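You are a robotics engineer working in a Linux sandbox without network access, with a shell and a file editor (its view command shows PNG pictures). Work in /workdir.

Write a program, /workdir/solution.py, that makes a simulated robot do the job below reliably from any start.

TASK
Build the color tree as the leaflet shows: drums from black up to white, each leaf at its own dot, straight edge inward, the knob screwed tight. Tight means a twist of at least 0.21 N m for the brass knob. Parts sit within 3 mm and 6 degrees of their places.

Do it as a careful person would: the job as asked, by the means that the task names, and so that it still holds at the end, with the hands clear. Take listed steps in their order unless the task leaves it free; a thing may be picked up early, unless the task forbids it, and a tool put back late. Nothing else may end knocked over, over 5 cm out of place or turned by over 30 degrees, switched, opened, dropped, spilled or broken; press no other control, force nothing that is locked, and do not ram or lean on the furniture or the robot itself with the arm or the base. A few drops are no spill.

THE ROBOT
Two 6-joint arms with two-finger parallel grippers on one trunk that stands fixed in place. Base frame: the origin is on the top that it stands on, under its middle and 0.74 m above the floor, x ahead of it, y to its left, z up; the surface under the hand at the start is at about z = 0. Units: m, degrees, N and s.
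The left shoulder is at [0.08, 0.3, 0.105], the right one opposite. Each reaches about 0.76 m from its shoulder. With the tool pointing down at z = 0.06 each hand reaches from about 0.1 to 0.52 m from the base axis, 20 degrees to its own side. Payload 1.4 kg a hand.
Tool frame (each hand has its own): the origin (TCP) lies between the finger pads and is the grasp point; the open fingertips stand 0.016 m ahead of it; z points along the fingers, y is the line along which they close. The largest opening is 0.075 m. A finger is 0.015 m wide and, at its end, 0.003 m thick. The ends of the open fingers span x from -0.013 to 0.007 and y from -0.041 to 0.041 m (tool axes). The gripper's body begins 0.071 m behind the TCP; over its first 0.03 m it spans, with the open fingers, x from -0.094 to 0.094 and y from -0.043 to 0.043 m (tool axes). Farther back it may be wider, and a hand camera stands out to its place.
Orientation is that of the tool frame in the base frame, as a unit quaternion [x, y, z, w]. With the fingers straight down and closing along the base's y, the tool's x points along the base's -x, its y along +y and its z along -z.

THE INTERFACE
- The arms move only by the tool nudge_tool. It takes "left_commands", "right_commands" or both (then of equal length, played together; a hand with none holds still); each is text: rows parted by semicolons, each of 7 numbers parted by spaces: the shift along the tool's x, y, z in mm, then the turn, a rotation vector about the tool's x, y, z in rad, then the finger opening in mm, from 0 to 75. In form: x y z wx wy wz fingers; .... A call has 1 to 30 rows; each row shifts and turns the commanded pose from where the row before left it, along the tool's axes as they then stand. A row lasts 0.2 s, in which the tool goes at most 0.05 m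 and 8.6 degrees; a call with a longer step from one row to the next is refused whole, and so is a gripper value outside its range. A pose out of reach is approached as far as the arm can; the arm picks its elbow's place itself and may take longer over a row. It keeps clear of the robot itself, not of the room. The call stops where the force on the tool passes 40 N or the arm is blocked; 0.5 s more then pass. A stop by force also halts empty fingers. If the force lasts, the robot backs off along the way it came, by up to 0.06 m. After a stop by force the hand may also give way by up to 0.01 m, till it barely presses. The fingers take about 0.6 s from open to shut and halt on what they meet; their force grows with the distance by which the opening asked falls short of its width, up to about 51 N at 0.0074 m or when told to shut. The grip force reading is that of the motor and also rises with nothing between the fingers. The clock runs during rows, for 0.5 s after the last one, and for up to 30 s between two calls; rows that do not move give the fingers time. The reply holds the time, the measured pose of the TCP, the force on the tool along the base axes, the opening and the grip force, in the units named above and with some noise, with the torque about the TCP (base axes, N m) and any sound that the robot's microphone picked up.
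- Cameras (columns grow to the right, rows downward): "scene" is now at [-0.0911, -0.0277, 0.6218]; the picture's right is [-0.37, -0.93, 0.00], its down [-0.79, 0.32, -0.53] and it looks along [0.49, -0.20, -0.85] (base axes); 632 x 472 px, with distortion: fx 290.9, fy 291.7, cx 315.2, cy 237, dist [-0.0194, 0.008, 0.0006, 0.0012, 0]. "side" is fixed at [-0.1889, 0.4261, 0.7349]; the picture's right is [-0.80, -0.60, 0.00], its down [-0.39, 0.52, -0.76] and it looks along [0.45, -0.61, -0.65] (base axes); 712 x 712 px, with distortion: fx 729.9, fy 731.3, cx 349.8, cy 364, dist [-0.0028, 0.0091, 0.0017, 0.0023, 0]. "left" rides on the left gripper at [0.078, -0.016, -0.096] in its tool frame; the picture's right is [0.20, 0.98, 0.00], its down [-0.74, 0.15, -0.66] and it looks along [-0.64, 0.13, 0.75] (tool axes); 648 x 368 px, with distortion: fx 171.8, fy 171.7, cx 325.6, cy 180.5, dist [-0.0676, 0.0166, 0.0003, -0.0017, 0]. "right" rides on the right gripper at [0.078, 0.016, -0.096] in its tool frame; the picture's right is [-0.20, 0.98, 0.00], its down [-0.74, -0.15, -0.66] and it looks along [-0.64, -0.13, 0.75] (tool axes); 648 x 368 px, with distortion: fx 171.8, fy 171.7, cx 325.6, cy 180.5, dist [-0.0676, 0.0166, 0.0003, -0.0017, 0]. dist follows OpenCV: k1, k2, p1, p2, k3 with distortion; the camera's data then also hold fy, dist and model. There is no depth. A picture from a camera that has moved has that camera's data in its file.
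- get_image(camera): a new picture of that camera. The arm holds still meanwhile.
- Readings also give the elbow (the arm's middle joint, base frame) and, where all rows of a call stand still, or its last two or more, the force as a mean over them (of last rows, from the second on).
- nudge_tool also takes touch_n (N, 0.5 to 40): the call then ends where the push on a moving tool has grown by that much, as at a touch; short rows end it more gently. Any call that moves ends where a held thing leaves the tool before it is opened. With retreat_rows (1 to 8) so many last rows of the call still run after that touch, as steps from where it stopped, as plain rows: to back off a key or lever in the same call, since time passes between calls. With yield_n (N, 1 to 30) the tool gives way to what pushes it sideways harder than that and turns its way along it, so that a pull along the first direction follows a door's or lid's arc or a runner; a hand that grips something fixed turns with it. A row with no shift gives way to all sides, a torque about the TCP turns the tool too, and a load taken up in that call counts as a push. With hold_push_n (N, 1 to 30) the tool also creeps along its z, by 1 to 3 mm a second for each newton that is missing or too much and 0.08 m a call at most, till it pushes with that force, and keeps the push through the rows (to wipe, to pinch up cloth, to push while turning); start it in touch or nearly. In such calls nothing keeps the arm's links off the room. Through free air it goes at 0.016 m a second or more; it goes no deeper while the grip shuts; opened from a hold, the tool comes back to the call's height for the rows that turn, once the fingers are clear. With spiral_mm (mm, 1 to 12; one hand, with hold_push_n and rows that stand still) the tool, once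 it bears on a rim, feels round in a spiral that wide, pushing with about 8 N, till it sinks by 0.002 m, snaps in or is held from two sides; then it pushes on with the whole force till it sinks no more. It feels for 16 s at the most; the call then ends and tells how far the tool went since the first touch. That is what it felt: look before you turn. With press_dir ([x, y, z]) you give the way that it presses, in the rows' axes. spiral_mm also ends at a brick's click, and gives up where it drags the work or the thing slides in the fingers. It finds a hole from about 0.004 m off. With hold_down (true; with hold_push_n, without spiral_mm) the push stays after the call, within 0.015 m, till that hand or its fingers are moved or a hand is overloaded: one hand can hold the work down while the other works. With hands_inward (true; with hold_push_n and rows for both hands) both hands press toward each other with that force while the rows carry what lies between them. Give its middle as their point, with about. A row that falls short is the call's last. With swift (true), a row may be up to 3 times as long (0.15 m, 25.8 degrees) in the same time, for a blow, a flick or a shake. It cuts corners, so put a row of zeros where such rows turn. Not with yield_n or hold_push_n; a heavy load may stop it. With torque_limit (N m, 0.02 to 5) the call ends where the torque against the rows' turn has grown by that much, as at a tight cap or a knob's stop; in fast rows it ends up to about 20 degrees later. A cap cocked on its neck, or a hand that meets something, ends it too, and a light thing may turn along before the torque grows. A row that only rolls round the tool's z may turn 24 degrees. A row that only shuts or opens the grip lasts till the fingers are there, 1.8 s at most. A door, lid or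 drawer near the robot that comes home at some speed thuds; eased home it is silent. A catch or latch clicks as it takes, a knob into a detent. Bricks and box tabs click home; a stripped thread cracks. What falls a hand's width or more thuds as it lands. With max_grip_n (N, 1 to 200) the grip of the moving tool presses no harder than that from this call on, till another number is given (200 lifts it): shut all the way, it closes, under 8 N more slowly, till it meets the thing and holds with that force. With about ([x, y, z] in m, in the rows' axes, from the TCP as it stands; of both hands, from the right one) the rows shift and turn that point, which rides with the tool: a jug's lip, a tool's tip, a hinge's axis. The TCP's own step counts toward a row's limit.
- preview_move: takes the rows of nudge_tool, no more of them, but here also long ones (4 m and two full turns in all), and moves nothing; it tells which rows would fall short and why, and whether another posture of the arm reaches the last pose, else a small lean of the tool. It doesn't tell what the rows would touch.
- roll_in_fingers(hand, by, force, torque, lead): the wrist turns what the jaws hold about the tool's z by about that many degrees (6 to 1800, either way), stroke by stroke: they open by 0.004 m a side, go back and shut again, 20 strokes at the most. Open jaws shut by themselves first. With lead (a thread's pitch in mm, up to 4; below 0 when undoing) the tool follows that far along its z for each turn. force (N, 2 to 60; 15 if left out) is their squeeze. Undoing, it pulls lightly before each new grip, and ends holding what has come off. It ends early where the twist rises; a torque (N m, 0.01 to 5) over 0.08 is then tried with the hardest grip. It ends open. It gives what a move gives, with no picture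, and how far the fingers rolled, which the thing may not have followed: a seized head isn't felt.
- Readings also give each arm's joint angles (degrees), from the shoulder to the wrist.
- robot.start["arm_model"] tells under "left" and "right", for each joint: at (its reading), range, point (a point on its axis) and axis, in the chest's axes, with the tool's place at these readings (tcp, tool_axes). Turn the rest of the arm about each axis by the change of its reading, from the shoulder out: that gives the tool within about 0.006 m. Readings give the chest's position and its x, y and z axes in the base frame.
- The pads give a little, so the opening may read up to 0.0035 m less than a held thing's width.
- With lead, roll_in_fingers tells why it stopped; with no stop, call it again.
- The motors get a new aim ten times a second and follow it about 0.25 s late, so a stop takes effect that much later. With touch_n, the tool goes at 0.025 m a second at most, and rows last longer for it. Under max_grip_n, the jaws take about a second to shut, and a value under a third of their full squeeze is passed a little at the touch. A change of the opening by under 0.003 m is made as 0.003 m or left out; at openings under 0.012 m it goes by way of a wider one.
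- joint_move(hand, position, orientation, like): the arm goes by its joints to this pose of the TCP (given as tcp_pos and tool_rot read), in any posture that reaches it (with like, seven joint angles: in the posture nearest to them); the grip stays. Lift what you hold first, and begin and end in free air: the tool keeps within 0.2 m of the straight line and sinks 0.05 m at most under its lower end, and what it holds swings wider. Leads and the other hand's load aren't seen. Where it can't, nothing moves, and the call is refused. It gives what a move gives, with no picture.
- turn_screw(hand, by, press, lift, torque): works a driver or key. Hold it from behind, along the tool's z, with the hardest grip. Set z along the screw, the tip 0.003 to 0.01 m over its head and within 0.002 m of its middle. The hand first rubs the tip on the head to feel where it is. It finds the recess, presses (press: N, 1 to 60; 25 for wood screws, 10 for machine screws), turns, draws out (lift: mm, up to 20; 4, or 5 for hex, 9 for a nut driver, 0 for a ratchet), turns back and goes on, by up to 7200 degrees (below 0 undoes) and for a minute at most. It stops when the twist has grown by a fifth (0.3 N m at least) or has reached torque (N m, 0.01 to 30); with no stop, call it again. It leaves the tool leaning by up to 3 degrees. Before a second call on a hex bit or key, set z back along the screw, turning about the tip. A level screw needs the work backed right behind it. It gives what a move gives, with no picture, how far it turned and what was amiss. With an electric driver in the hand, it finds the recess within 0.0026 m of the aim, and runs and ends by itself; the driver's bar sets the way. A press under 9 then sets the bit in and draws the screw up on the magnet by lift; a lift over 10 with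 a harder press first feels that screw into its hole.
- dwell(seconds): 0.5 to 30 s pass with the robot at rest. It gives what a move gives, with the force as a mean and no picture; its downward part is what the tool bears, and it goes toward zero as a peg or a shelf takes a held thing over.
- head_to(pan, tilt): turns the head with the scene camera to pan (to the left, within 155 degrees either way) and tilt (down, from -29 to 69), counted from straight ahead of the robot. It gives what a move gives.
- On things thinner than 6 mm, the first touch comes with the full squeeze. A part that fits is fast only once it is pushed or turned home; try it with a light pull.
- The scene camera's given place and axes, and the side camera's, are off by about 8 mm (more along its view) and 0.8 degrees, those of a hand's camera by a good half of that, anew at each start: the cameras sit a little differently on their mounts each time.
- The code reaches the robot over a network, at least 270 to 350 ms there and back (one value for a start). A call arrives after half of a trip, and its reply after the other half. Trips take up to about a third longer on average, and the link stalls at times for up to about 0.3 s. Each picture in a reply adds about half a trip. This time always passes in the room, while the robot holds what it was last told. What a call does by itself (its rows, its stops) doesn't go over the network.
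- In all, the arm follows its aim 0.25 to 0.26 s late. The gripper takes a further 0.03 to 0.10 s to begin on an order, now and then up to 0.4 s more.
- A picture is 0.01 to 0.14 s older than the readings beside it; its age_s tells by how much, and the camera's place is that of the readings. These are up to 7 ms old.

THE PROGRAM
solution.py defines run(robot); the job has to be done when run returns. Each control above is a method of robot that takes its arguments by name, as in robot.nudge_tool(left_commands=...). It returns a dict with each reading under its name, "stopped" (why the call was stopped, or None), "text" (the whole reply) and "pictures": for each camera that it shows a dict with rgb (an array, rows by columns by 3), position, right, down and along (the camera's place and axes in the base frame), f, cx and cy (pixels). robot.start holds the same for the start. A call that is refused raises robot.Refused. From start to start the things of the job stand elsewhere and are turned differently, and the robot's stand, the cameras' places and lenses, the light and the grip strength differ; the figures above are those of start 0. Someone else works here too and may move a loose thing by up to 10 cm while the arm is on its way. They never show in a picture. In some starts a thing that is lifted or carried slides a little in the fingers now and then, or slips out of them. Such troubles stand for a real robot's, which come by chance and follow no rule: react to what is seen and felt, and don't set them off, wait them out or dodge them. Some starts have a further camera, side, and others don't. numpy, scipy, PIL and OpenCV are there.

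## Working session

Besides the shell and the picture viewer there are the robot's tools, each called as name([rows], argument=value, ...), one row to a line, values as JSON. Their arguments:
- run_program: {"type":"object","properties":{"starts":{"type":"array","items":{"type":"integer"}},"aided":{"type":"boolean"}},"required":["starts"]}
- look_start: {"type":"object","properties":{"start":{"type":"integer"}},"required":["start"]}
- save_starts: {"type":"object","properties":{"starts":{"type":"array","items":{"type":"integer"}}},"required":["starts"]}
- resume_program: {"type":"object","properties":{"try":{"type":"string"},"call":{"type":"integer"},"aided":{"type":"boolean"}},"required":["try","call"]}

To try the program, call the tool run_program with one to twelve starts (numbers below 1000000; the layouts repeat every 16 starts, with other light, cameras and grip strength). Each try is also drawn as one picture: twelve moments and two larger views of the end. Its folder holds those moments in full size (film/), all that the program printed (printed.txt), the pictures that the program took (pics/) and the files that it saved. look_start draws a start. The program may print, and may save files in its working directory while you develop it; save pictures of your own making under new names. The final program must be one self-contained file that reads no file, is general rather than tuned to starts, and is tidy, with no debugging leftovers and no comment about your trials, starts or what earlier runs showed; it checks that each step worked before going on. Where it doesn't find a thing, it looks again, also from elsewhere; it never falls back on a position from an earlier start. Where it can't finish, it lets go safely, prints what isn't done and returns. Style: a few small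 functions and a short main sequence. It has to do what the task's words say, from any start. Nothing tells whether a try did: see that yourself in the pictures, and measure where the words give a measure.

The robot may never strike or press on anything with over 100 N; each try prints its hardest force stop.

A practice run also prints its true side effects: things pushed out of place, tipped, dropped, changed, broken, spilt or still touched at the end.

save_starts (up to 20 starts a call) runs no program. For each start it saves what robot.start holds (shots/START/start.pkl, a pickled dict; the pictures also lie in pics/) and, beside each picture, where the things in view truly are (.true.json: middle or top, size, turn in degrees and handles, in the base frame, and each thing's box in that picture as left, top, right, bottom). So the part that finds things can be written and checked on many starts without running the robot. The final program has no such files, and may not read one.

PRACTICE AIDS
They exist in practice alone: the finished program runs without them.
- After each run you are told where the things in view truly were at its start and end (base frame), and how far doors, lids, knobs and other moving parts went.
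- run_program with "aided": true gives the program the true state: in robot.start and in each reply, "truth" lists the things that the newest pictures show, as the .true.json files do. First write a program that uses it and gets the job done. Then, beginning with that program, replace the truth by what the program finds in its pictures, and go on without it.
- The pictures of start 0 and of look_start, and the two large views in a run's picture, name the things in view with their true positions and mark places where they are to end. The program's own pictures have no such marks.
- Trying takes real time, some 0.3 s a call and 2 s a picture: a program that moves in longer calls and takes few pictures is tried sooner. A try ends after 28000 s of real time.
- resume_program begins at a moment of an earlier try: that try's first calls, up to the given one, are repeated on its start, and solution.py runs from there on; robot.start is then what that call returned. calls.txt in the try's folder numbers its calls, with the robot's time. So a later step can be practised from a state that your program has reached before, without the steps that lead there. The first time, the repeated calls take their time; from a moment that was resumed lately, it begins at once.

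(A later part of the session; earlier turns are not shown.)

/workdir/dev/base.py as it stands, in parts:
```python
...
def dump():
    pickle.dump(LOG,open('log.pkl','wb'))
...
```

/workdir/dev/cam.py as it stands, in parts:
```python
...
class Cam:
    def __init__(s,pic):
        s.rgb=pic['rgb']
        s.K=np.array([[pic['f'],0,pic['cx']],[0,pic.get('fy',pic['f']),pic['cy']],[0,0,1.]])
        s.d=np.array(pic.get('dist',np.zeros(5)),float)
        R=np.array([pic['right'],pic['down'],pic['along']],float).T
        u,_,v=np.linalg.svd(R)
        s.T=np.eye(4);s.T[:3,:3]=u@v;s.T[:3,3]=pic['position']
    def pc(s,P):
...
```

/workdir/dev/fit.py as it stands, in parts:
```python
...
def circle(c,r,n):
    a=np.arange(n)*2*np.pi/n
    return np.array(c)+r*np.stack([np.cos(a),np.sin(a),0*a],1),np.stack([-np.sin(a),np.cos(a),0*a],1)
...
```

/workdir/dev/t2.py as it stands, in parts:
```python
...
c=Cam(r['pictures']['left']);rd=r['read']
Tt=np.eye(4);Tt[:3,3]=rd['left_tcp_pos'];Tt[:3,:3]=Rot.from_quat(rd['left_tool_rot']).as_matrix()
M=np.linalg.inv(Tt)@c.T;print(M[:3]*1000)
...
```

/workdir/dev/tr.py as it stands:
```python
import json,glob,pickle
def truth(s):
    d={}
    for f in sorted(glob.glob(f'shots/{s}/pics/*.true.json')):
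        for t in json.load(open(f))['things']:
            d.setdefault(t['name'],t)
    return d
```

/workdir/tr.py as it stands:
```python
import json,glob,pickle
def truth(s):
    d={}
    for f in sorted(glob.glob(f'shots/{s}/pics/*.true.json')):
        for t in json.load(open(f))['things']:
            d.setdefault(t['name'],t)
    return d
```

```bash
cd /workdir; mkdir -p src
cat > src/a_geom.py <<'E'
"""Builds the colour tree: drums, leaves, top disc and brass knob."""
import cv2
import numpy as np
from scipy.spatial.transform import Rotation

# ---------------------------------------------------------------- geometry

X, Y, Z = np.eye(3)


def pose(place=(0, 0, 0), turn=np.eye(3)):
    out = np.eye(4)
    out[:3, :3], out[:3, 3] = turn, place
    return out


def turn(axis, degrees):
    return Rotation.from_rotvec(np.radians(degrees) * axis).as_matrix()


def flat(x, y, yaw=0.0, z=0.0):
    return pose((x, y, z), turn(Z, yaw))


def motion(v):
    """The pose for a shift v[:3] and a rotation vector v[3:]."""
    return pose(v[:3], Rotation.from_rotvec(v[3:]).as_matrix())


def vector(t):
    return np.r_[t[:3, 3], Rotation.from_matrix(t[:3, :3]).as_rotvec()]


def inv(t):
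    return pose(-t[:3, :3].T @ t[:3, 3], t[:3, :3].T)


def apply(t, points):
    return np.asarray(points) @ t[:3, :3].T + t[:3, 3]


def bearing(v):
    return np.degrees(np.arctan2(v[1], v[0]))


def wrap(degrees):
    return (degrees + 180) % 360 - 180


def unit(v):
    return v / (np.linalg.norm(v, axis=-1, keepdims=True) + 1e-12)


def spread(mm, degrees):
    """A pose covariance from standard deviations along and about the three axes."""
    return np.diag(np.r_[np.ones(3) * mm / 1000, np.radians(np.ones(3) * degrees)] ** 2) + 1e-14 * np.eye(6)


def adjoint(t):
    """Carries a small motion from the frame t into the frame that t is given in."""
    out = np.kron(np.eye(2), t[:3, :3])
    out[:3, 3:] = np.cross(t[:3, 3], t[:3, :3].T).T
    return out


def box(frame, low, high):
    low, high = np.array(low, float), np.array(high, float)
    return frame @ pose((low + high) / 2), np.abs(high - low) / 2


def shadowed(eye, points, boxes):
    """Which points are hidden from the eye by one of the boxes."""
    hidden = np.zeros(len(points), bool)
    for frame, half in boxes:
        back = inv(frame)
        start = apply(back, points)
        ray = apply(back, eye) - start + 1e-12
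        a, b = (-half - start) / ray, (half - start) / ray
        enter, leave = np.minimum(a, b).max(1), np.maximum(a, b).min(1)
        hidden |= (enter < 1) & (leave > np.maximum(enter, 0) + 1e-3)
    return hidden


E
cat > src/c_view.py <<'E'
# ---------------------------------------------------------------- fitting outlines to pictures

def tone(rgb):
    """Brightness and two colour axes on a log scale, so that steps hardly depend on the light."""
    return np.log(np.asarray(rgb, np.float32) + 20) @ np.float32([[.33, 1, .5], [.33, -1, .5], [.33, 0, -1]])


def edge(points, along, outward, step=(0, 0, 0), weight=1.0):
    """Outline samples: place, tangent, outward direction, expected step in tone inward, weight."""
    out = np.zeros((len(points), 13))
    out[:, :3], out[:, 3:6], out[:, 6:9] = points, unit(np.array(along, float)), outward
    out[:, 9:12], out[:, 12] = unit(np.array(step, float)), weight
    return out


def line(a, b, outward, count, **more):
    share = (np.arange(count)[:, None] + .5) / count
    return edge(a + share * np.subtract(b, a), np.subtract(b, a), outward, **more)


def ring(centre, radius, count, **more):
    angle = (np.arange(count) + .5) * 2 * np.pi / count
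    outward = np.stack([np.cos(angle), np.sin(angle), 0 * angle], 1)
    return edge(centre + radius * outward, np.cross(Z, outward), outward, **more)


class Fit:
    """A thing's pose in the camera frame, what the picture alone tells of it, and how well it matched."""

    def __init__(self, seen, information, match, count):
        self.seen, self.information, self.match, self.count = seen, information, match, count


class View:
    def __init__(self, picture):
        self.rgb = cv2.GaussianBlur(picture["rgb"].astype(np.float32), (0, 0), .6)
        self.focal = np.array([picture["f"], picture.get("fy", picture["f"])])
        self.centre = np.array([picture["cx"], picture["cy"]])
        self.dist = np.array(picture.get("dist", np.zeros(5)), float)
        axes = np.array([picture["right"], picture["down"], picture["along"]], float).T
        self.given = pose(picture["position"], Rotation.from_matrix(axes).as_matrix())
        self.pose = self.given
        self.free = np.zeros(self.rgb.shape[:2], np.float32)
        self.free[2:-2, 2:-2] = 1

    def pixels(self, points):
        """Where points of the camera frame show; those far outside the view land off the picture."""
        xy = points[..., :2] / np.maximum(points[..., 2:], 1e-3)
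        x, y = np.moveaxis(np.clip(xy, -4, 4), -1, 0)
        k1, k2, p1, p2, k3 = self.dist
        r = x * x + y * y
        gain = 1 + r * (k1 + r * (k2 + r * k3))
        u = x * gain + 2 * p1 * x * y + p2 * (r + 2 * x * x)
        v = y * gain + p1 * (r + 2 * y * y) + 2 * p2 * x * y
        return np.stack([u, v], -1) * self.focal + self.centre

    def read(self, image, uv):
        flat_uv = uv.reshape(-1, uv.shape[-2], 2).astype(np.float32)
        values = cv2.remap(image, flat_uv, None, cv2.INTER_LINEAR)
        return values.reshape(uv.shape[:-1] + image.shape[2:])

    def colours(self, points):
        """The colours at points of the base frame, and whether each is in sight."""
        uv = self.pixels(apply(inv(self.pose), points))
        return self.read(self.rgb, uv), self.read(self.free, uv) > .99

    def cover(self, points, margin):
        """Leaves out the part of the picture that a convex body covers (points in the camera frame)."""
        hull = cv2.convexHull(self.pixels(points).round().astype(np.int32))
        cv2.fillConvexPoly(self.free, hull, 0)
        cv2.polylines(self.free, [hull], True, 0, 2 * margin + 1)

    def lay(self, outline, seen):
        """An outline's pixels, outward normals, and the pixels' change with a small motion of the thing."""
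        points = outline[:, :3]
        uv = self.pixels(apply(seen, points))
        slope = np.stack([self.pixels(apply(seen, points + 1e-5 * a)) - uv for a in (X, Y, Z)], 2) / 1e-5
        along = unit(np.einsum("nij,nj->ni", slope, outline[:, 3:6]))
        normal = along[:, ::-1] * [1, -1]
        normal *= np.sign(np.einsum("ni,nij,nj->n", normal, slope, outline[:, 6:9]) + 1e-9)[:, None]
        return uv, normal, np.concatenate([slope, np.cross(points[:, None], slope)], 2)

    def edge_maps(self, outline, uv, normal, reach, blur):
        """For each sample, how much the places around it look like its edge."""
        smooth = cv2.GaussianBlur(tone(self.rgb), (0, 0), blur)
        grid = np.stack(np.meshgrid(*[np.arange(-reach, reach + 1)] * 2), -1).reshape(-1, 2)
        at = uv[:, None] + grid
        gx, gy = (self.read(cv2.Sobel(smooth, -1, *d) * (blur + .6) / 3.2, at) for d in ((1, 0), (0, 1)))
        nx, ny = normal.astype(np.float32).T[:, :, None, None]
        across, along = -(gx * nx + gy * ny), np.linalg.norm(gx * ny - gy * nx, axis=2)
        size = np.linalg.norm(across, axis=2)
        signed = np.einsum("npc,nc->np", across, outline[:, 9:12].astype(np.float32))
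        score = np.where(outline[:, 9:12].any(1)[:, None], signed, size) - along
        return np.maximum(score / (size + along + .1), -.2) * (self.read(self.free, at) > .5)

    def search(self, outline, seen, doubt, keep):
        """The likeliest few poses within the doubt, by a random search that narrows."""
        uv, normal, slope = self.lay(outline, seen)
        root = np.linalg.cholesky(doubt)
        moves = (slope @ root).astype(np.float32)
        wide = np.percentile(np.linalg.norm(moves, axis=2), 90)
        reach = int(np.clip(3 * wide, 3, 45))
        maps = self.edge_maps(outline, uv, normal, reach, np.clip(wide / 8, .6, 1.3))
        rows = np.arange(len(outline))[:, None]
        chance = np.random.default_rng(0)
        tries = chance.normal(size=(int(np.clip(150 * wide ** 2, 1000, 12000)), 6)) * 1.2
        for narrow in (2.5, 1.5, 1, .6, 0):
            shift = np.clip(np.rint(moves @ tries.T.astype(np.float32)), -reach, reach).astype(int) + reach
            score = maps[rows, shift[:, 1] * (2 * reach + 1) + shift[:, 0]].sum(0) - .5 * (tries ** 2).sum(1)
            order = np.argsort(-score)[:400]
            best = []
            while len(order) and len(best) < keep + 8 * narrow:
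                best.append(tries[order[0]])
                apart = np.abs(shift[:, :, order] - shift[:, :, order[:1]]).sum(1).mean(0)
                order = order[apart > 1.5]
            jitter = chance.normal(size=(80, len(best), 6)) * chance.uniform(.3, 2, (80, len(best), 1))
            tries = np.vstack([best, (best + jitter * min(narrow / wide, .5)).reshape(-1, 6)])
        return [seen @ motion(root @ b) for b in best]

    def nearest_edges(self, outline, uv, normal, reach):
        """How far along its normal each sample's edge lies, and how clear that edge is."""
        offsets = np.arange(-reach - 1.5, reach + 1.51, .5)
        at = uv[:, None] + normal[:, None] * offsets[:, None]
        profile = self.read(self.rgb, at)
        size = np.linalg.norm(profile[:, :-2] - profile[:, 2:], axis=2)
        tones = tone(profile)
        step = tones[:, :-4] - tones[:, 4:]
        signed = np.einsum("npc,nc->np", step, outline[:, 9:12])
        clear = np.where(outline[:, 9:12].any(1)[:, None], signed, np.linalg.norm(step, axis=2))
        before, here, after = size[:, :-2], size[:, 1:-1], size[:, 2:]
        clear = np.maximum(clear, 0) * (here > before) * (here >= after) * (self.read(self.free, at)[:, 2:-2] > .5)
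        clear = clear ** 2 / (clear ** 2 + .05 ** 2) * (1 + .3 * np.minimum(clear, 1)) / 1.3
        pick = np.arange(len(uv)), (clear * np.exp(-.5 * (offsets[2:-2] / reach) ** 2)).argmax(1)
        finer = .25 * (before - after)[pick] / np.minimum((before - 2 * here + after)[pick], -1e-6)
        return offsets[2:-2][pick[1]] + np.clip(finer, -.3, .3), clear[pick]

    def refine(self, shape, seen, expected, doubt):
        firm = np.linalg.inv(doubt)
        for reach in (3, 2.5, 2, 1.5, 1.5, 1.5):
            outline = shape(seen)
            uv, normal, slope = self.lay(outline, seen)
            gap, clear = self.nearest_edges(outline, uv, normal, reach)
            rows = np.einsum("ni,nij->nj", normal, slope)
            off, change = vector(inv(expected) @ seen), np.zeros(6)
            for _ in range(3):
                agree = clear / (1 + ((gap - rows @ change) / (.35 * reach)) ** 2) ** 2
                weight = agree * outline[:, 12] / .5 ** 2
                information = rows.T @ (rows * weight[:, None])
                change = np.linalg.solve(information + firm, rows.T @ (weight * gap) - firm @ off)
            seen = seen @ motion(change)
        count = (self.read(self.free, uv) > .5).sum()
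        fit = Fit(seen, information, agree.sum() / max(count, 1), count)
        fit.pull = firm @ (off + change)
        fit.score = agree.sum() - .5 * (off + change) @ fit.pull
        fit.uv, fit.agree = uv, agree  #DBG
        return fit

    def fit(self, outline_from, where, doubt, boxes=(), keep=4):
        """Fits a thing that should be at a pose of the base frame; the boxes may hide parts of it."""
        def shape(seen):
            outline = outline_from(inv(seen)[:3, 3])
            return outline[~shadowed(self.pose[:3, 3], apply(where, outline[:, :3]), boxes)]

        expected = inv(self.pose) @ where
        outline = shape(expected)
        if len(outline) < 8 or (self.read(self.free, self.lay(outline, expected)[0]) > .5).sum() < 8:
            return Fit(expected, np.zeros((6, 6)), 0, 0)
        fits = [self.refine(shape, seen, expected, doubt) for seen in self.search(outline, expected, doubt, keep)]
        return max(fits, key=lambda fit: fit.score)


E
cat > src/d_kit.py <<'E'
# ---------------------------------------------------------------- the kit's shapes

FOOT_RADIUS, FOOT_TOP, ROD_TOP, ROD_RADIUS = .098, .024, .173, .004
DOT_CIRCLE, DOT_RADIUS, SLOT_IN, SLOT_OUT = .0805, .008, .025, .064
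WOOD = (200, 165, 115)
HUES = {"yellow": (232, 205, 85), "green": (65, 145, 75), "teal": (60, 155, 150), "blue": (50, 85, 165),
        "purple": (110, 60, 130), "pink": (215, 135, 160), "red": (190, 55, 50), "orange": (220, 135, 65)}
DARKER = (-1, 0, 0)


def foot_outline(eye):
    parts = []
    for index, hue in enumerate(HUES.values()):
        out, side, _ = turn(Z, 45 * index).T
        parts.append(ring(out * DOT_CIRCLE + Z * FOOT_TOP, DOT_RADIUS, 14, step=tone(hue) - tone(WOOD)))
        for sign in (1, -1):
            at = Z * FOOT_TOP + sign * side * .003
            parts.append(line(at + out * (SLOT_IN + .003), at + out * (SLOT_OUT - .003), sign * side, 4,
                              step=DARKER, weight=.05))
    return np.vstack(parts)


def finger_points(opening, sign):
    """The corners of a finger in the tool frame."""
    corners = np.array([[4, 0, 16], [-4, 0, 16], [4, 3, 16], [-4, 3, 16], [5, 23, -54], [5, 25, -62],
                        [5, -1, -62], [-66, 0, -62], [-66, 25, -62]]) / 1000
    return (corners + Y * opening / 2) * [1, sign, 1]


PALM = np.array([[x, y, z] for x in (.012, -.09) for y in (-.05, .05) for z in (-.058, -.09)])


E
cat > dev/lib.py <<'E'
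import sys,glob,pickle,json
sys.path.insert(0,'/workdir/dev')
for _f in sorted(glob.glob('/workdir/src/[a-y]_*.py')): exec(compile(open(_f).read(),_f,'exec'))
np.set_printoptions(precision=2,suppress=True,linewidth=200)
from tr import truth
def draw(view,fits,size=(175,125),sc=4,txt=''):
    v=cv2.resize(view.rgb[...,::-1].clip(0,255).astype(np.uint8),None,fx=sc,fy=sc,interpolation=cv2.INTER_CUBIC)
    m=cv2.resize(view.free,None,fx=sc,fy=sc)<.5;v[m]=v[m]*.7+[60,0,0]
    fits=[f for f in fits if hasattr(f,'uv')]
    for f in fits:
        for u,w in zip(f.uv,f.agree): cv2.circle(v,tuple(((u+.5)*sc-.5).round().astype(int).clip(-9999,9999)),1,(0,255,0) if w>.35 else (0,0,255),-1)
    c=np.clip(np.median(fits[0].uv,0),0,view.rgb.shape[1::-1])*sc if fits else np.array(v.shape[1::-1])/2
    v=cv2.getRectSubPix(v,(size[0]*sc,size[1]*sc),tuple(map(float,c.round())))
    cv2.putText(v,txt,(4,14),0,.5,(0,255,255),1)
    return v
def sheet(ims,cols,f='v/a.png',sc=1):
    ims=list(ims)+[ims[0]*0]*(-len(ims)%cols)
    m=np.vstack([np.hstack(ims[i:i+cols]) for i in range(0,len(ims),cols)])
    cv2.imwrite(f,cv2.resize(m,None,fx=sc,fy=sc,interpolation=cv2.INTER_AREA))
def tcp_of(rd,h): return pose(rd[h+'_tcp_pos'],Rotation.from_quat(rd[h+'_tool_rot']).as_matrix())
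E
cat > dev/t3.py <<'E'
exec(open('/workdir/dev/lib.py').read())
import time
res={};ims=[]
for s in (1,4,9):
  L=pickle.load(open(f'runs/006_start{s}/log.pkl','rb'))
  for t,c,r in L:
    if t!='foot': continue
    f=truth(s)['color tree foot'];F=flat(*f['centre'][:2],f['yaw'])
    v=View(r['pictures'][c]);M=inv(v.given)@tcp_of(r['read'],c)
    for p in (finger_points(0,1),finger_points(0,-1),PALM): v.cover(apply(M,p),6)
    A=adjoint(inv(F)@v.given@M)
    t0=time.time()
    fit=v.fit(foot_outline,F,A@spread(7,2.5)@A.T,[box(F,(-.005,-.005,.024),(.005,.005,.175))])
    T=F@inv(fit.seen)
    d=vector(inv(v.given@M)@T@M)
    print(s,c,d[:3]*1000,np.degrees(d[3:]),'%.2f %d %.2fs'%(fit.match,fit.count,time.time()-t0)) if s==1 else 0
    res.setdefault((s,c),[]).append((r['read'],v.given,F,fit))
    ims.append(draw(v,[fit],txt=f'{s} {c} {fit.match:.2f}'))
pickle.dump({k:[(a,b,c,d.seen,d.information,d.match,d.count,d.pull) for a,b,c,d in v] for k,v in res.items()},open('v/cal.pkl','wb'))
sheet(ims[::11],4,sc=.55)
E
python3 dev/t3.py
```

```text
1 right [ 2.97  7.39 -4.11] [ 1.68 -1.75  0.57] 0.53 158 0.20s
1 right [ 3.23  9.48 -4.69] [ 1.14 -1.79  0.44] 0.54 147 0.19s
1 right [ 0.93  6.98 -2.85] [ 1.91 -0.65  0.31] 0.52 175 0.17s
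1 right [ 2.46  6.55 -2.93] [ 1.54 -1.45  0.71] 0.59 144 0.20s
1 right [ 1.99  7.85 -2.82] [ 1.88 -0.98  0.19] 0.50 176 0.18s
1 right [ 4.87  9.14 -5.73] [ 0.3  -2.23  1.24] 0.50 164 0.21s
1 right [ 5.65  9.72 -4.78] [ 0.37 -2.29  0.89] 0.53 170 0.19s
1 right [ 1.52  7.58 -2.67] [ 1.83 -0.92  0.3 ] 0.53 174 0.19s
1 right [ 3.3   9.31 -3.72] [ 1.11 -2.06  0.78] 0.51 174 0.16s
1 right [ 4.69  9.81 -4.  ] [ 1.11 -2.22  0.71] 0.56 154 0.16s
1 right [ 1.29  6.6  -2.69] [ 1.76 -0.27  0.26] 0.53 158 0.16s
1 right [ 1.07  4.94 -2.9 ] [ 1.77 -0.34  0.58] 0.52 158 0.15s
1 right [ 1.25  4.92 -1.78] [ 1.75 -0.43  0.5 ] 0.54 166 0.16s
1 right [ 1.34  4.69 -2.64] [ 1.87 -0.58  0.5 ] 0.54 175 0.14s
1 right [ 1.55  6.5  -2.49] [ 1.86 -0.41  0.18] 0.50 168 0.16s
1 right [ 2.63  6.8  -2.79] [ 1.35 -1.75  0.78] 0.53 154 0.18s
1 right [ 1.88  8.42 -2.47] [ 1.71 -1.29  0.41] 0.54 176 0.19s
1 right [ 1.02  7.54 -2.55] [ 1.94 -0.59  0.24] 0.51 175 0.18s
1 right [ 0.94  5.74 -2.16] [ 1.98 -0.84  0.65] 0.55 176 0.18s
1 right [ 4.34  9.21 -3.86] [ 0.4  -2.21  1.02] 0.49 176 0.16s
1 right [ 2.48  6.6  -2.44] [ 1.79 -0.34  0.18] 0.48 160 0.15s
1 right [ 1.33  7.12 -2.52] [ 1.55 -1.59  0.9 ] 0.52 165 0.14s
1 left [  9.83 -16.12 -14.15] [ 0.07 -4.27 -0.88] 0.49 168 0.19s
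1 left [ 3.22 -9.22 -7.81] [-3.25 -1.65  1.19] 0.42 156 0.18s
1 left [  5.67 -12.34 -11.64] [-1.73 -3.68  0.04] 0.42 170 0.20s
1 left [  4.06 -11.48  -9.26] [-2.76 -2.61  0.81] 0.44 155 0.19s
1 left [ 11.42 -14.3  -13.99] [ 0.71 -4.31 -0.88] 0.49 150 0.23s
1 left [ 2.86 -7.01 -5.07] [-3.13  0.39  1.7 ] 0.42 146 0.23s
1 left [ 4.14 -9.4  -7.55] [-3.4  -1.72  1.04] 0.45 145 0.18s
1 left [  7.41 -13.08 -13.52] [ 0.36 -4.01 -0.82] 0.43 136 0.18s
1 left [ 3.25 -7.86 -6.89] [-3.22 -0.68  1.53] 0.43 153 0.24s
1 left [  4.6  -11.66  -9.47] [-2.11 -3.31  0.32] 0.41 155 0.22s
1 left [  4.78 -10.59  -9.1 ] [-2.53 -3.22  0.26] 0.43 176 0.19s
1 left [ 4.68 -9.7  -9.13] [-2.61 -2.36  1.09] 0.38 128 0.23s
1 left [  4.13  -9.14 -10.47] [-2.93 -2.3   0.92] 0.41 169 0.19s
1 left [  4.85 -12.18  -9.11] [-2.82 -3.18  0.37] 0.45 175 0.17s
1 left [  4.93 -10.55  -9.69] [-2.45 -3.09  0.72] 0.43 173 0.16s
1 left [ 2.84 -9.69 -7.58] [-3.88 -1.32  0.97] 0.43 163 0.18s
1 left [ 5.39 -8.86 -7.75] [-3.39 -0.69  1.75] 0.41 160 0.20s
1 left [  6.84 -13.24 -10.43] [-1.16 -4.13 -0.18] 0.45 171 0.19s
1 left [  4.89 -12.38  -8.9 ] [-2.4  -3.34  0.53] 0.42 175 0.17s
1 left [ 3.1  -7.92 -8.02] [-3.46 -1.36  1.16] 0.43 159 0.16s
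1 left [ 3.21 -5.8  -6.83] [-3.42 -0.42  1.19] 0.44 152 0.21s
1 left [  5.98 -14.3   -9.11] [-1.87 -3.93  0.04] 0.45 171 0.16s
```

View /workdir/v/a.png

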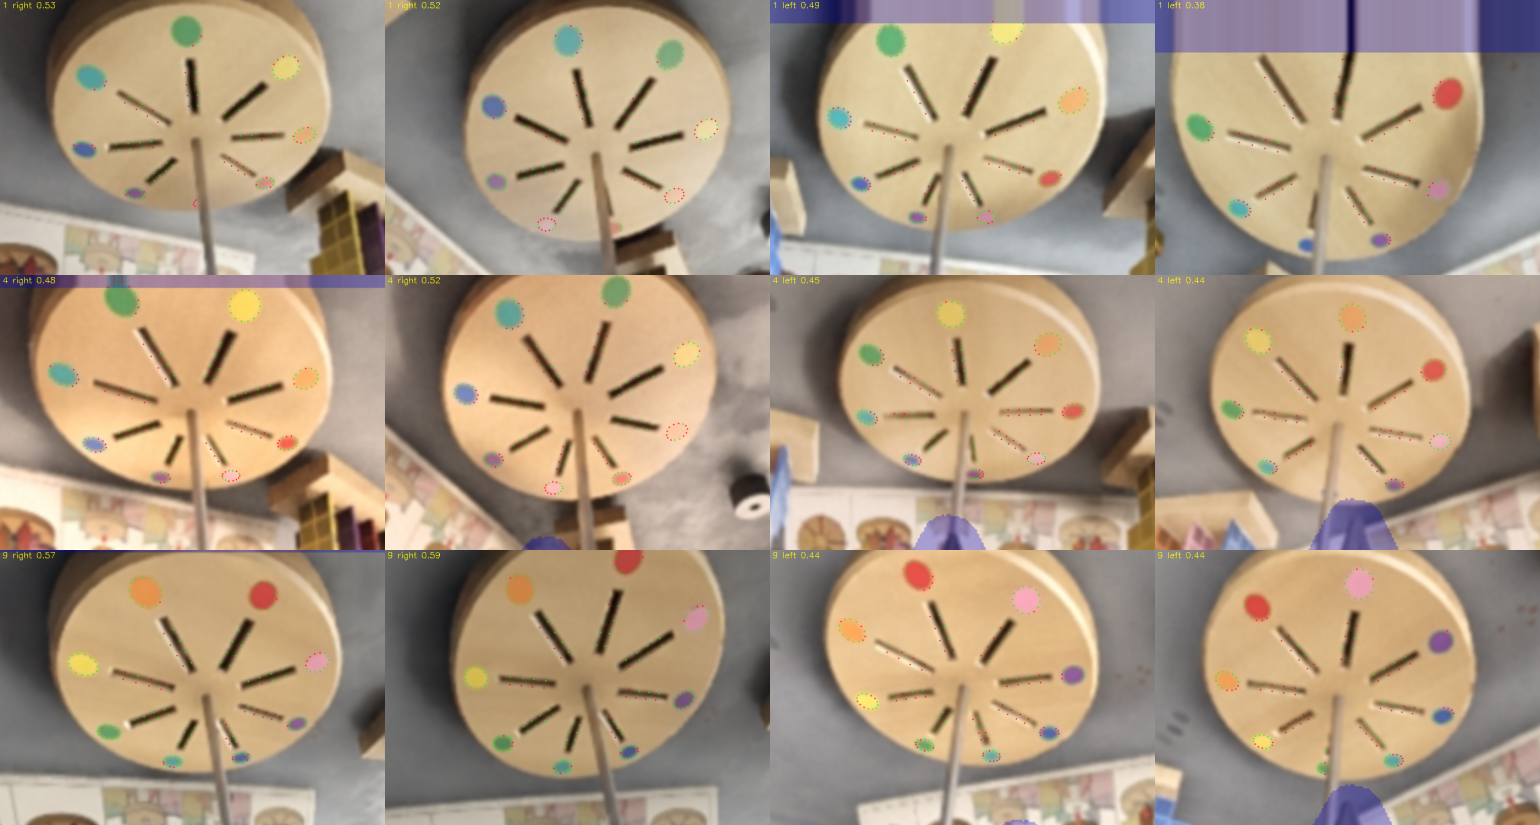

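```bash
cd /workdir; cat > src/b_arm.py <<'E'
# ---------------------------------------------------------------- the arms' kinematics

SIDE = {"left": 1, "right": -1}
OTHER = {"left": "right", "right": "left"}
LIMITS = np.array([[-148, 173], [-88, 118], [2, 175], [-88, 88], [2, 178], [-118, 118]], float)
UPPER_ARM, FOREARM, WRIST, TCP = .264, np.array([.245, .06]), .0739, np.array([.044, 0, .1664])


def arm_base(side):
    return np.array([.06, .3 * SIDE[side], .105])


def tool(place, heading, lean):
    """A tool pose with level jaws whose fingers lean from straight down toward the heading."""
    return pose(place, turn(Z, heading) @ turn(Y, 180 - lean))


def links(side, q):
    """The frames of the six joints, each after its turn, and of the tool."""
    s = SIDE[side]
    steps = [pose(arm_base(side), turn(Z, -s * q[0])), pose(.02 * X, turn(Y, q[1])),
             pose(UPPER_ARM * Z, turn(Y, q[2])), pose((-FOREARM[1], 0, FOREARM[0]), turn(Y, q[3])),
             pose(WRIST * Z, turn(X, s * (90 - q[4]))), pose(turn=turn(Z, -s * q[5])), pose(TCP)]
    frames = [steps[0]]
    for step in steps[1:]:
        frames.append(frames[-1] @ step)
    return frames


def joints(side, t):
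    """The joint angles for a tool pose; out of reach, the elbow's angle falls below its range."""
    s, x, z = SIDE[side], t[:3, 0], t[:3, 2]
    wrist = apply(t, -TCP) - arm_base(side)
    out = unit(wrist * [1, 1, 0])
    across = np.cross(Z, out)
    pitch = np.arctan2(z @ out, z[2]) % (2 * np.pi)
    reach = np.array([wrist @ out - .02, wrist[2]]) - WRIST * np.array([np.sin(pitch), np.cos(pitch)])
    fore = np.linalg.norm(FOREARM)
    cosine = (reach @ reach - UPPER_ARM ** 2 - fore ** 2) / (2 * UPPER_ARM * fore)
    bend = np.arccos(np.clip(cosine, -1, 1))
    shoulder = np.arctan2(*reach) - np.arctan2(fore * np.sin(bend), UPPER_ARM + fore * np.cos(bend))
    elbow = bend + np.arctan2(FOREARM[1], FOREARM[0])
    hinge = out * np.cos(pitch) - Z * np.sin(pitch)
    roll = np.arctan2(x @ np.cross(z, hinge), x @ hinge)
    return np.degrees([-s * np.arctan2(out[1], out[0]), shoulder, elbow if cosine < .97 else 1 - cosine,
                       pitch - shoulder - elbow, np.pi / 2 + s * np.arcsin(z @ across), -s * roll])


def slack(side, t):
    """Degrees left to the nearest joint limit at a tool pose."""
    q = joints(side, t)
    return np.minimum(q - LIMITS[:, 0], LIMITS[:, 1] - q).min()


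E
cat > dev/t4.py <<'E'
exec(open('/workdir/dev/lib.py').read())
from scipy.optimize import least_squares
res=pickle.load(open('v/cal.pkl','rb'))
for (s,h),rows in res.items():
    st=pickle.load(open(f'shots/{s}/start.pkl','rb'))
    M=np.mean([inv(tcp_of(r[0],h))@r[1] for r in rows],0);M=pose(M[:3,3],Rotation.from_matrix(M[:3,:3]).as_matrix())
    Q=[joints(h,r[1]@inv(M)) for r in rows]
    if s==1: print(Q[0],rows[0][0][h+'_joint angles'],vector(inv(links(h,Q[0])[-1]@M)@rows[0][1]))
    def f(x,raw=False):
        out=[]
        for q,r in zip(Q,rows):
            T=links(h,q+x[:6])[-1]@M@motion(np.r_[x[6:9]/1000,np.radians(x[9:12])])
            F=r[2]@flat(x[12]/1000,x[13]/1000,x[14],x[15]/1000)
            e=vector(inv(r[3])@inv(T)@F)
            if raw: out.append(np.r_[e[:3]*1000,np.degrees(e[3:])])
            else: out.append(np.r_[e[:3]*1000/.5,np.degrees(e[3:])/.2])
        if raw: return np.array(out)
        return np.r_[np.concatenate(out),x[:6]/3,x[6:9]/3,x[9:12]/.3,x[12:14]/.3,x[14]/.3,x[15]/2]
    r=least_squares(f,np.zeros(16))
    print(s,h,'q',r.x[:6],'m',r.x[6:12],'F',r.x[12:],'res',f(r.x,True).std(0))
# averaged top view
g=np.arange(-105,105,.2)/1000
acc=0;n=0
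for s in (1,4,9):
  L=[l for l in pickle.load(open(f'runs/006_start{s}/log.pkl','rb')) if l[0]=='foot']
  for (t,c,r),row in zip(L,res[s,'right']+res[s,'left']):
    v=View(r['pictures'][c]);v.rgb=r['pictures'][c]['rgb'].astype(np.float32)
    eye=inv(row[3])[:3,3]
    for k in range(8):
        o=turn(Z,45*k)
        if (o.T@eye)[0]<.05: continue
        gx,gy=np.meshgrid(np.arange(15,105,.1)/1000,np.arange(-15,15,.1)/1000)
        uv=v.pixels(apply(row[3]@pose(turn=o),np.stack([gx,gy,gx*0+FOOT_TOP],-1)))
        if uv[...,1].min()<2: continue
        acc=acc+v.read(v.rgb,uv);n+=1
a=acc/n;print(n)
cv2.imwrite('v/a.png',a[...,::-1].astype(np.uint8))
def peaks(p,x0):
    gr=np.linalg.norm(p[6:]-p[:-6],axis=1)
    return [(round(x0+(i+3)*.1,2),int(gr[i])) for i in range(5,len(gr)-5) if gr[i]==gr[i-5:i+6].max() and gr[i]>3]
print('radial',peaks(a[145:155].mean(0),15));print('slot',peaks(a[:,200:400].mean(1),-15));print('dot',peaks(a[:,645:665].mean(1),-15))
E
python3 dev/t4.py
```

```text
[ 53.69 -15.11 105.22  47.86  94.6    4.72] [53.6, -15.1, 0.0, 105.3, 47.8, 94.5, 4.7] [ 0.  0.  0. -0.  0.  0.]
1 right q [ 0.95 -0.18 -0.03 -0.79  1.38  1.  ] m [ 3.34 -1.04 -7.45 -0.56 -0.11 -0.19] F [-0.11 -0.04  0.58  3.48] res [0.89 0.58 0.46 0.12 0.14 0.14]
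[ 62.56   5.5   77.07  71.67 117.73  44.08] [62.6, 5.4, 0.0, 77.2, 71.6, 117.7, 44.1] [-0. -0.  0. -0.  0. -0.]
1 left q [ 2.16 -0.59 -0.4  -1.68  2.81  0.81] m [ -3.44  -0.62 -16.27  -0.54   0.1    0.19] F [-0.72  0.31 -0.73  7.65] res [0.47 0.81 0.68 0.16 0.13 0.17]
4 right q [ 1.33 -0.   -1.14 -0.58  0.56 -2.57] m [ 5.57 -2.64 -4.97 -0.61 -0.24 -0.41] F [-0.61 -0.28  1.02  7.29] res [0.6  0.68 0.69 0.17 0.15 0.17]
4 left q [-0.99  0.11  1.22  1.39  0.12  2.83] m [-0.75  0.18 -2.    0.55  0.21  0.17] F [ 0.43 -0.24  1.44 -0.69] res [0.96 0.76 0.6  0.12 0.13 0.17]
9 right q [ 1.   -0.3  -0.39 -0.37  1.8   3.43] m [ 2.53 -1.91 -4.51 -0.29  0.33  0.25] F [-0.18  0.23  0.14  6.11] res [0.5  0.43 0.46 0.09 0.18 0.12]
9 left q [-0.17  0.27  0.7   0.78  0.69 -1.09] m [-1.62 -0.61  2.05 -0.16  0.8   0.75] F [-0.02 -0.1   0.51  1.88] res [0.71 0.72 0.73 0.08 0.18 0.16]
310
radial [(25.7, 24), (64.8, 40), (73.0, 11), (88.3, 10), (94.8, 12), (98.4, 15)]
slot [(-2.9, 33), (2.0, 33)]
dot [(-7.5, 8), (7.7, 8)]
```

```bash
cd /workdir; cat > dev/t5.py <<'E'
exec(open('/workdir/dev/lib.py').read())
from scipy.optimize import least_squares
res=pickle.load(open('v/cal.pkl','rb'))
def lever(h,q):
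    fr=links(h,q);ax=[Z,Y,Y,Y,X,Z]
    pts=[(1,.8,(fr[1][:3,3]+fr[2][:3,3])/2),(2,1.,(fr[2][:3,3]+fr[3][:3,3])/2),(3,.4,fr[4][:3,3]),(5,.9,apply(fr[5],[0,0,.05]))]
    return np.array([sum(np.cross(p-fr[j][:3,3],-Z*9.8*m)@(fr[j][:3,:3]@ax[j]) for k,m,p in pts if k>=j) for j in range(6)])
D=[]
for (s,h),rows in res.items():
    M=np.mean([inv(tcp_of(r[0],h))@r[1] for r in rows],0);M=pose(M[:3,3],Rotation.from_matrix(M[:3,:3]).as_matrix())
    Q=[joints(h,r[1]@inv(M)) for r in rows]
    D.append((s,h,M,Q,[lever(h,q)*[0,1,1,1,-SIDE[h],0] for q in Q],rows))
print(np.mean(D[0][4],0),np.std(D[0][4],0))
def f(x,d,scale,top,raw=False):
    s,h,M,Q,Tq,rows=d;out=[]
    for q,tq,r in zip(Q,Tq,rows):
        T=links(h,q+x[:6]+tq*np.r_[0,x[15:19],0])[-1]@M@motion(np.r_[x[6:9]/1000,np.radians(x[9:12])])
        F=r[2]@flat(x[12]/1000,x[13]/1000,x[14],top/1000)
        S=r[3]@pose(Z*FOOT_TOP);S[:3,3]*=scale;S=S@pose(-Z*FOOT_TOP)
        e=vector(inv(S)@inv(T)@F)
        out.append(np.r_[e[:3]*1000,np.degrees(e[3:])])
    if raw: return np.array(out)
    return np.r_[(np.array(out)/([.5]*3+[.15]*3)).ravel(),x[:6]/2,x[6:9]/3,x[9:12]/.3,x[12:14]/.3,x[14]/.3,x[15:19]/[.2,.3,1,1]]
for scale,top in ((1,0),(.99,0),(.98,0),(1.01,0),(1,2),(1,-2),(1,4)):
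    c=0
    for d in D:
        r=least_squares(f,np.zeros(19),args=(d,scale,top));c+=r.cost
        if (scale,top)==(1,0): print(d[:2],'q',r.x[:6],'m',r.x[6:12],'F',r.x[12:15],'k',r.x[15:],'res',f(r.x,d,scale,top,True).std(0))
    print(scale,top,c)
E
python3 dev/t5.py
```

```text
[0.   5.72 4.73 0.57 0.02 0.  ] [0.   0.96 0.23 0.14 0.1  0.  ]
(1, 'right') q [ 0.99 -0.94  1.29 -1.63  1.4   0.87] m [ 2.8  -2.19 -6.83 -0.51 -0.07 -0.13] F [-0.02  0.17  0.75] k [ 0.07 -0.08  0.37 -0.04] res [0.85 0.58 0.41 0.13 0.12 0.14]
(1, 'left') q [ 2.18 -2.41  2.29 -3.57  2.81  0.69] m [ -3.19  -1.82 -14.54  -0.52   0.05   0.14] F [-0.31  0.04 -0.87] k [ 0.18 -0.06  0.64  0.87] res [0.38 0.73 0.32 0.14 0.14 0.17]
(4, 'right') q [ 1.38 -1.53  1.67 -2.33  0.56 -2.64] m [ 4.95 -3.45 -4.11 -0.61 -0.18 -0.39] F [-0.32 -0.03  1.18] k [ 0.15 -0.1   0.32  0.44] res [0.55 0.63 0.47 0.2  0.13 0.17]
(4, 'left') q [-0.99  0.62  0.17  1.9   0.11  2.8 ] m [-0.77 -1.42 -1.22  0.46  0.23  0.15] F [ 0.31 -0.09  1.47] k [-0.03  0.02  0.38  0.45] res [0.95 0.76 0.51 0.12 0.13 0.17]
(9, 'right') q [ 1.07 -1.16  1.23 -1.5   1.84  3.28] m [ 2.   -3.54 -3.09 -0.37  0.39  0.37] F [-0.07  0.15  0.32] k [ 0.09 -0.04  0.45  0.89] res [0.53 0.4  0.43 0.07 0.19 0.12]
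(9, 'left') q [-0.12  0.04  0.33  0.64  0.73 -1.12] m [-1.2  -2.62  3.09 -0.17  0.78  0.74] F [-0.01 -0.08  0.44] k [0.03 0.06 0.39 0.26] res [0.7  0.75 0.74 0.08 0.16 0.17]
1 0 581.6834469111121
0.99 0 641.9532205450536
0.98 0 761.0230209325384
1.01 0 580.1993711939635
1 2 574.0910906144813
1 -2 593.18115684707
1 4 570.4780283489469
```

```bash
cd /workdir; ls; ls src dev runs; wc -l src/*
```

```text
dev
pics
runs
shots
solution.py
src
start0
tr.py
v
dev:
base.py
cam.py
e1.py
e2.py
e3.py
e4.py
fit.py
k.py
kin.py
lib.py
m.py
t1.py
t2.py
t3.py
t4.py
t5.py
tr.py

runs:
002_start3
003_start2
004_start3
005_start2
006_start1
006_start4
006_start9

src:
a_geom.py
b_arm.py
c_view.py
d_kit.py
   83 src/a_geom.py
   54 src/b_arm.py
  171 src/c_view.py
   32 src/d_kit.py
  340 total
```

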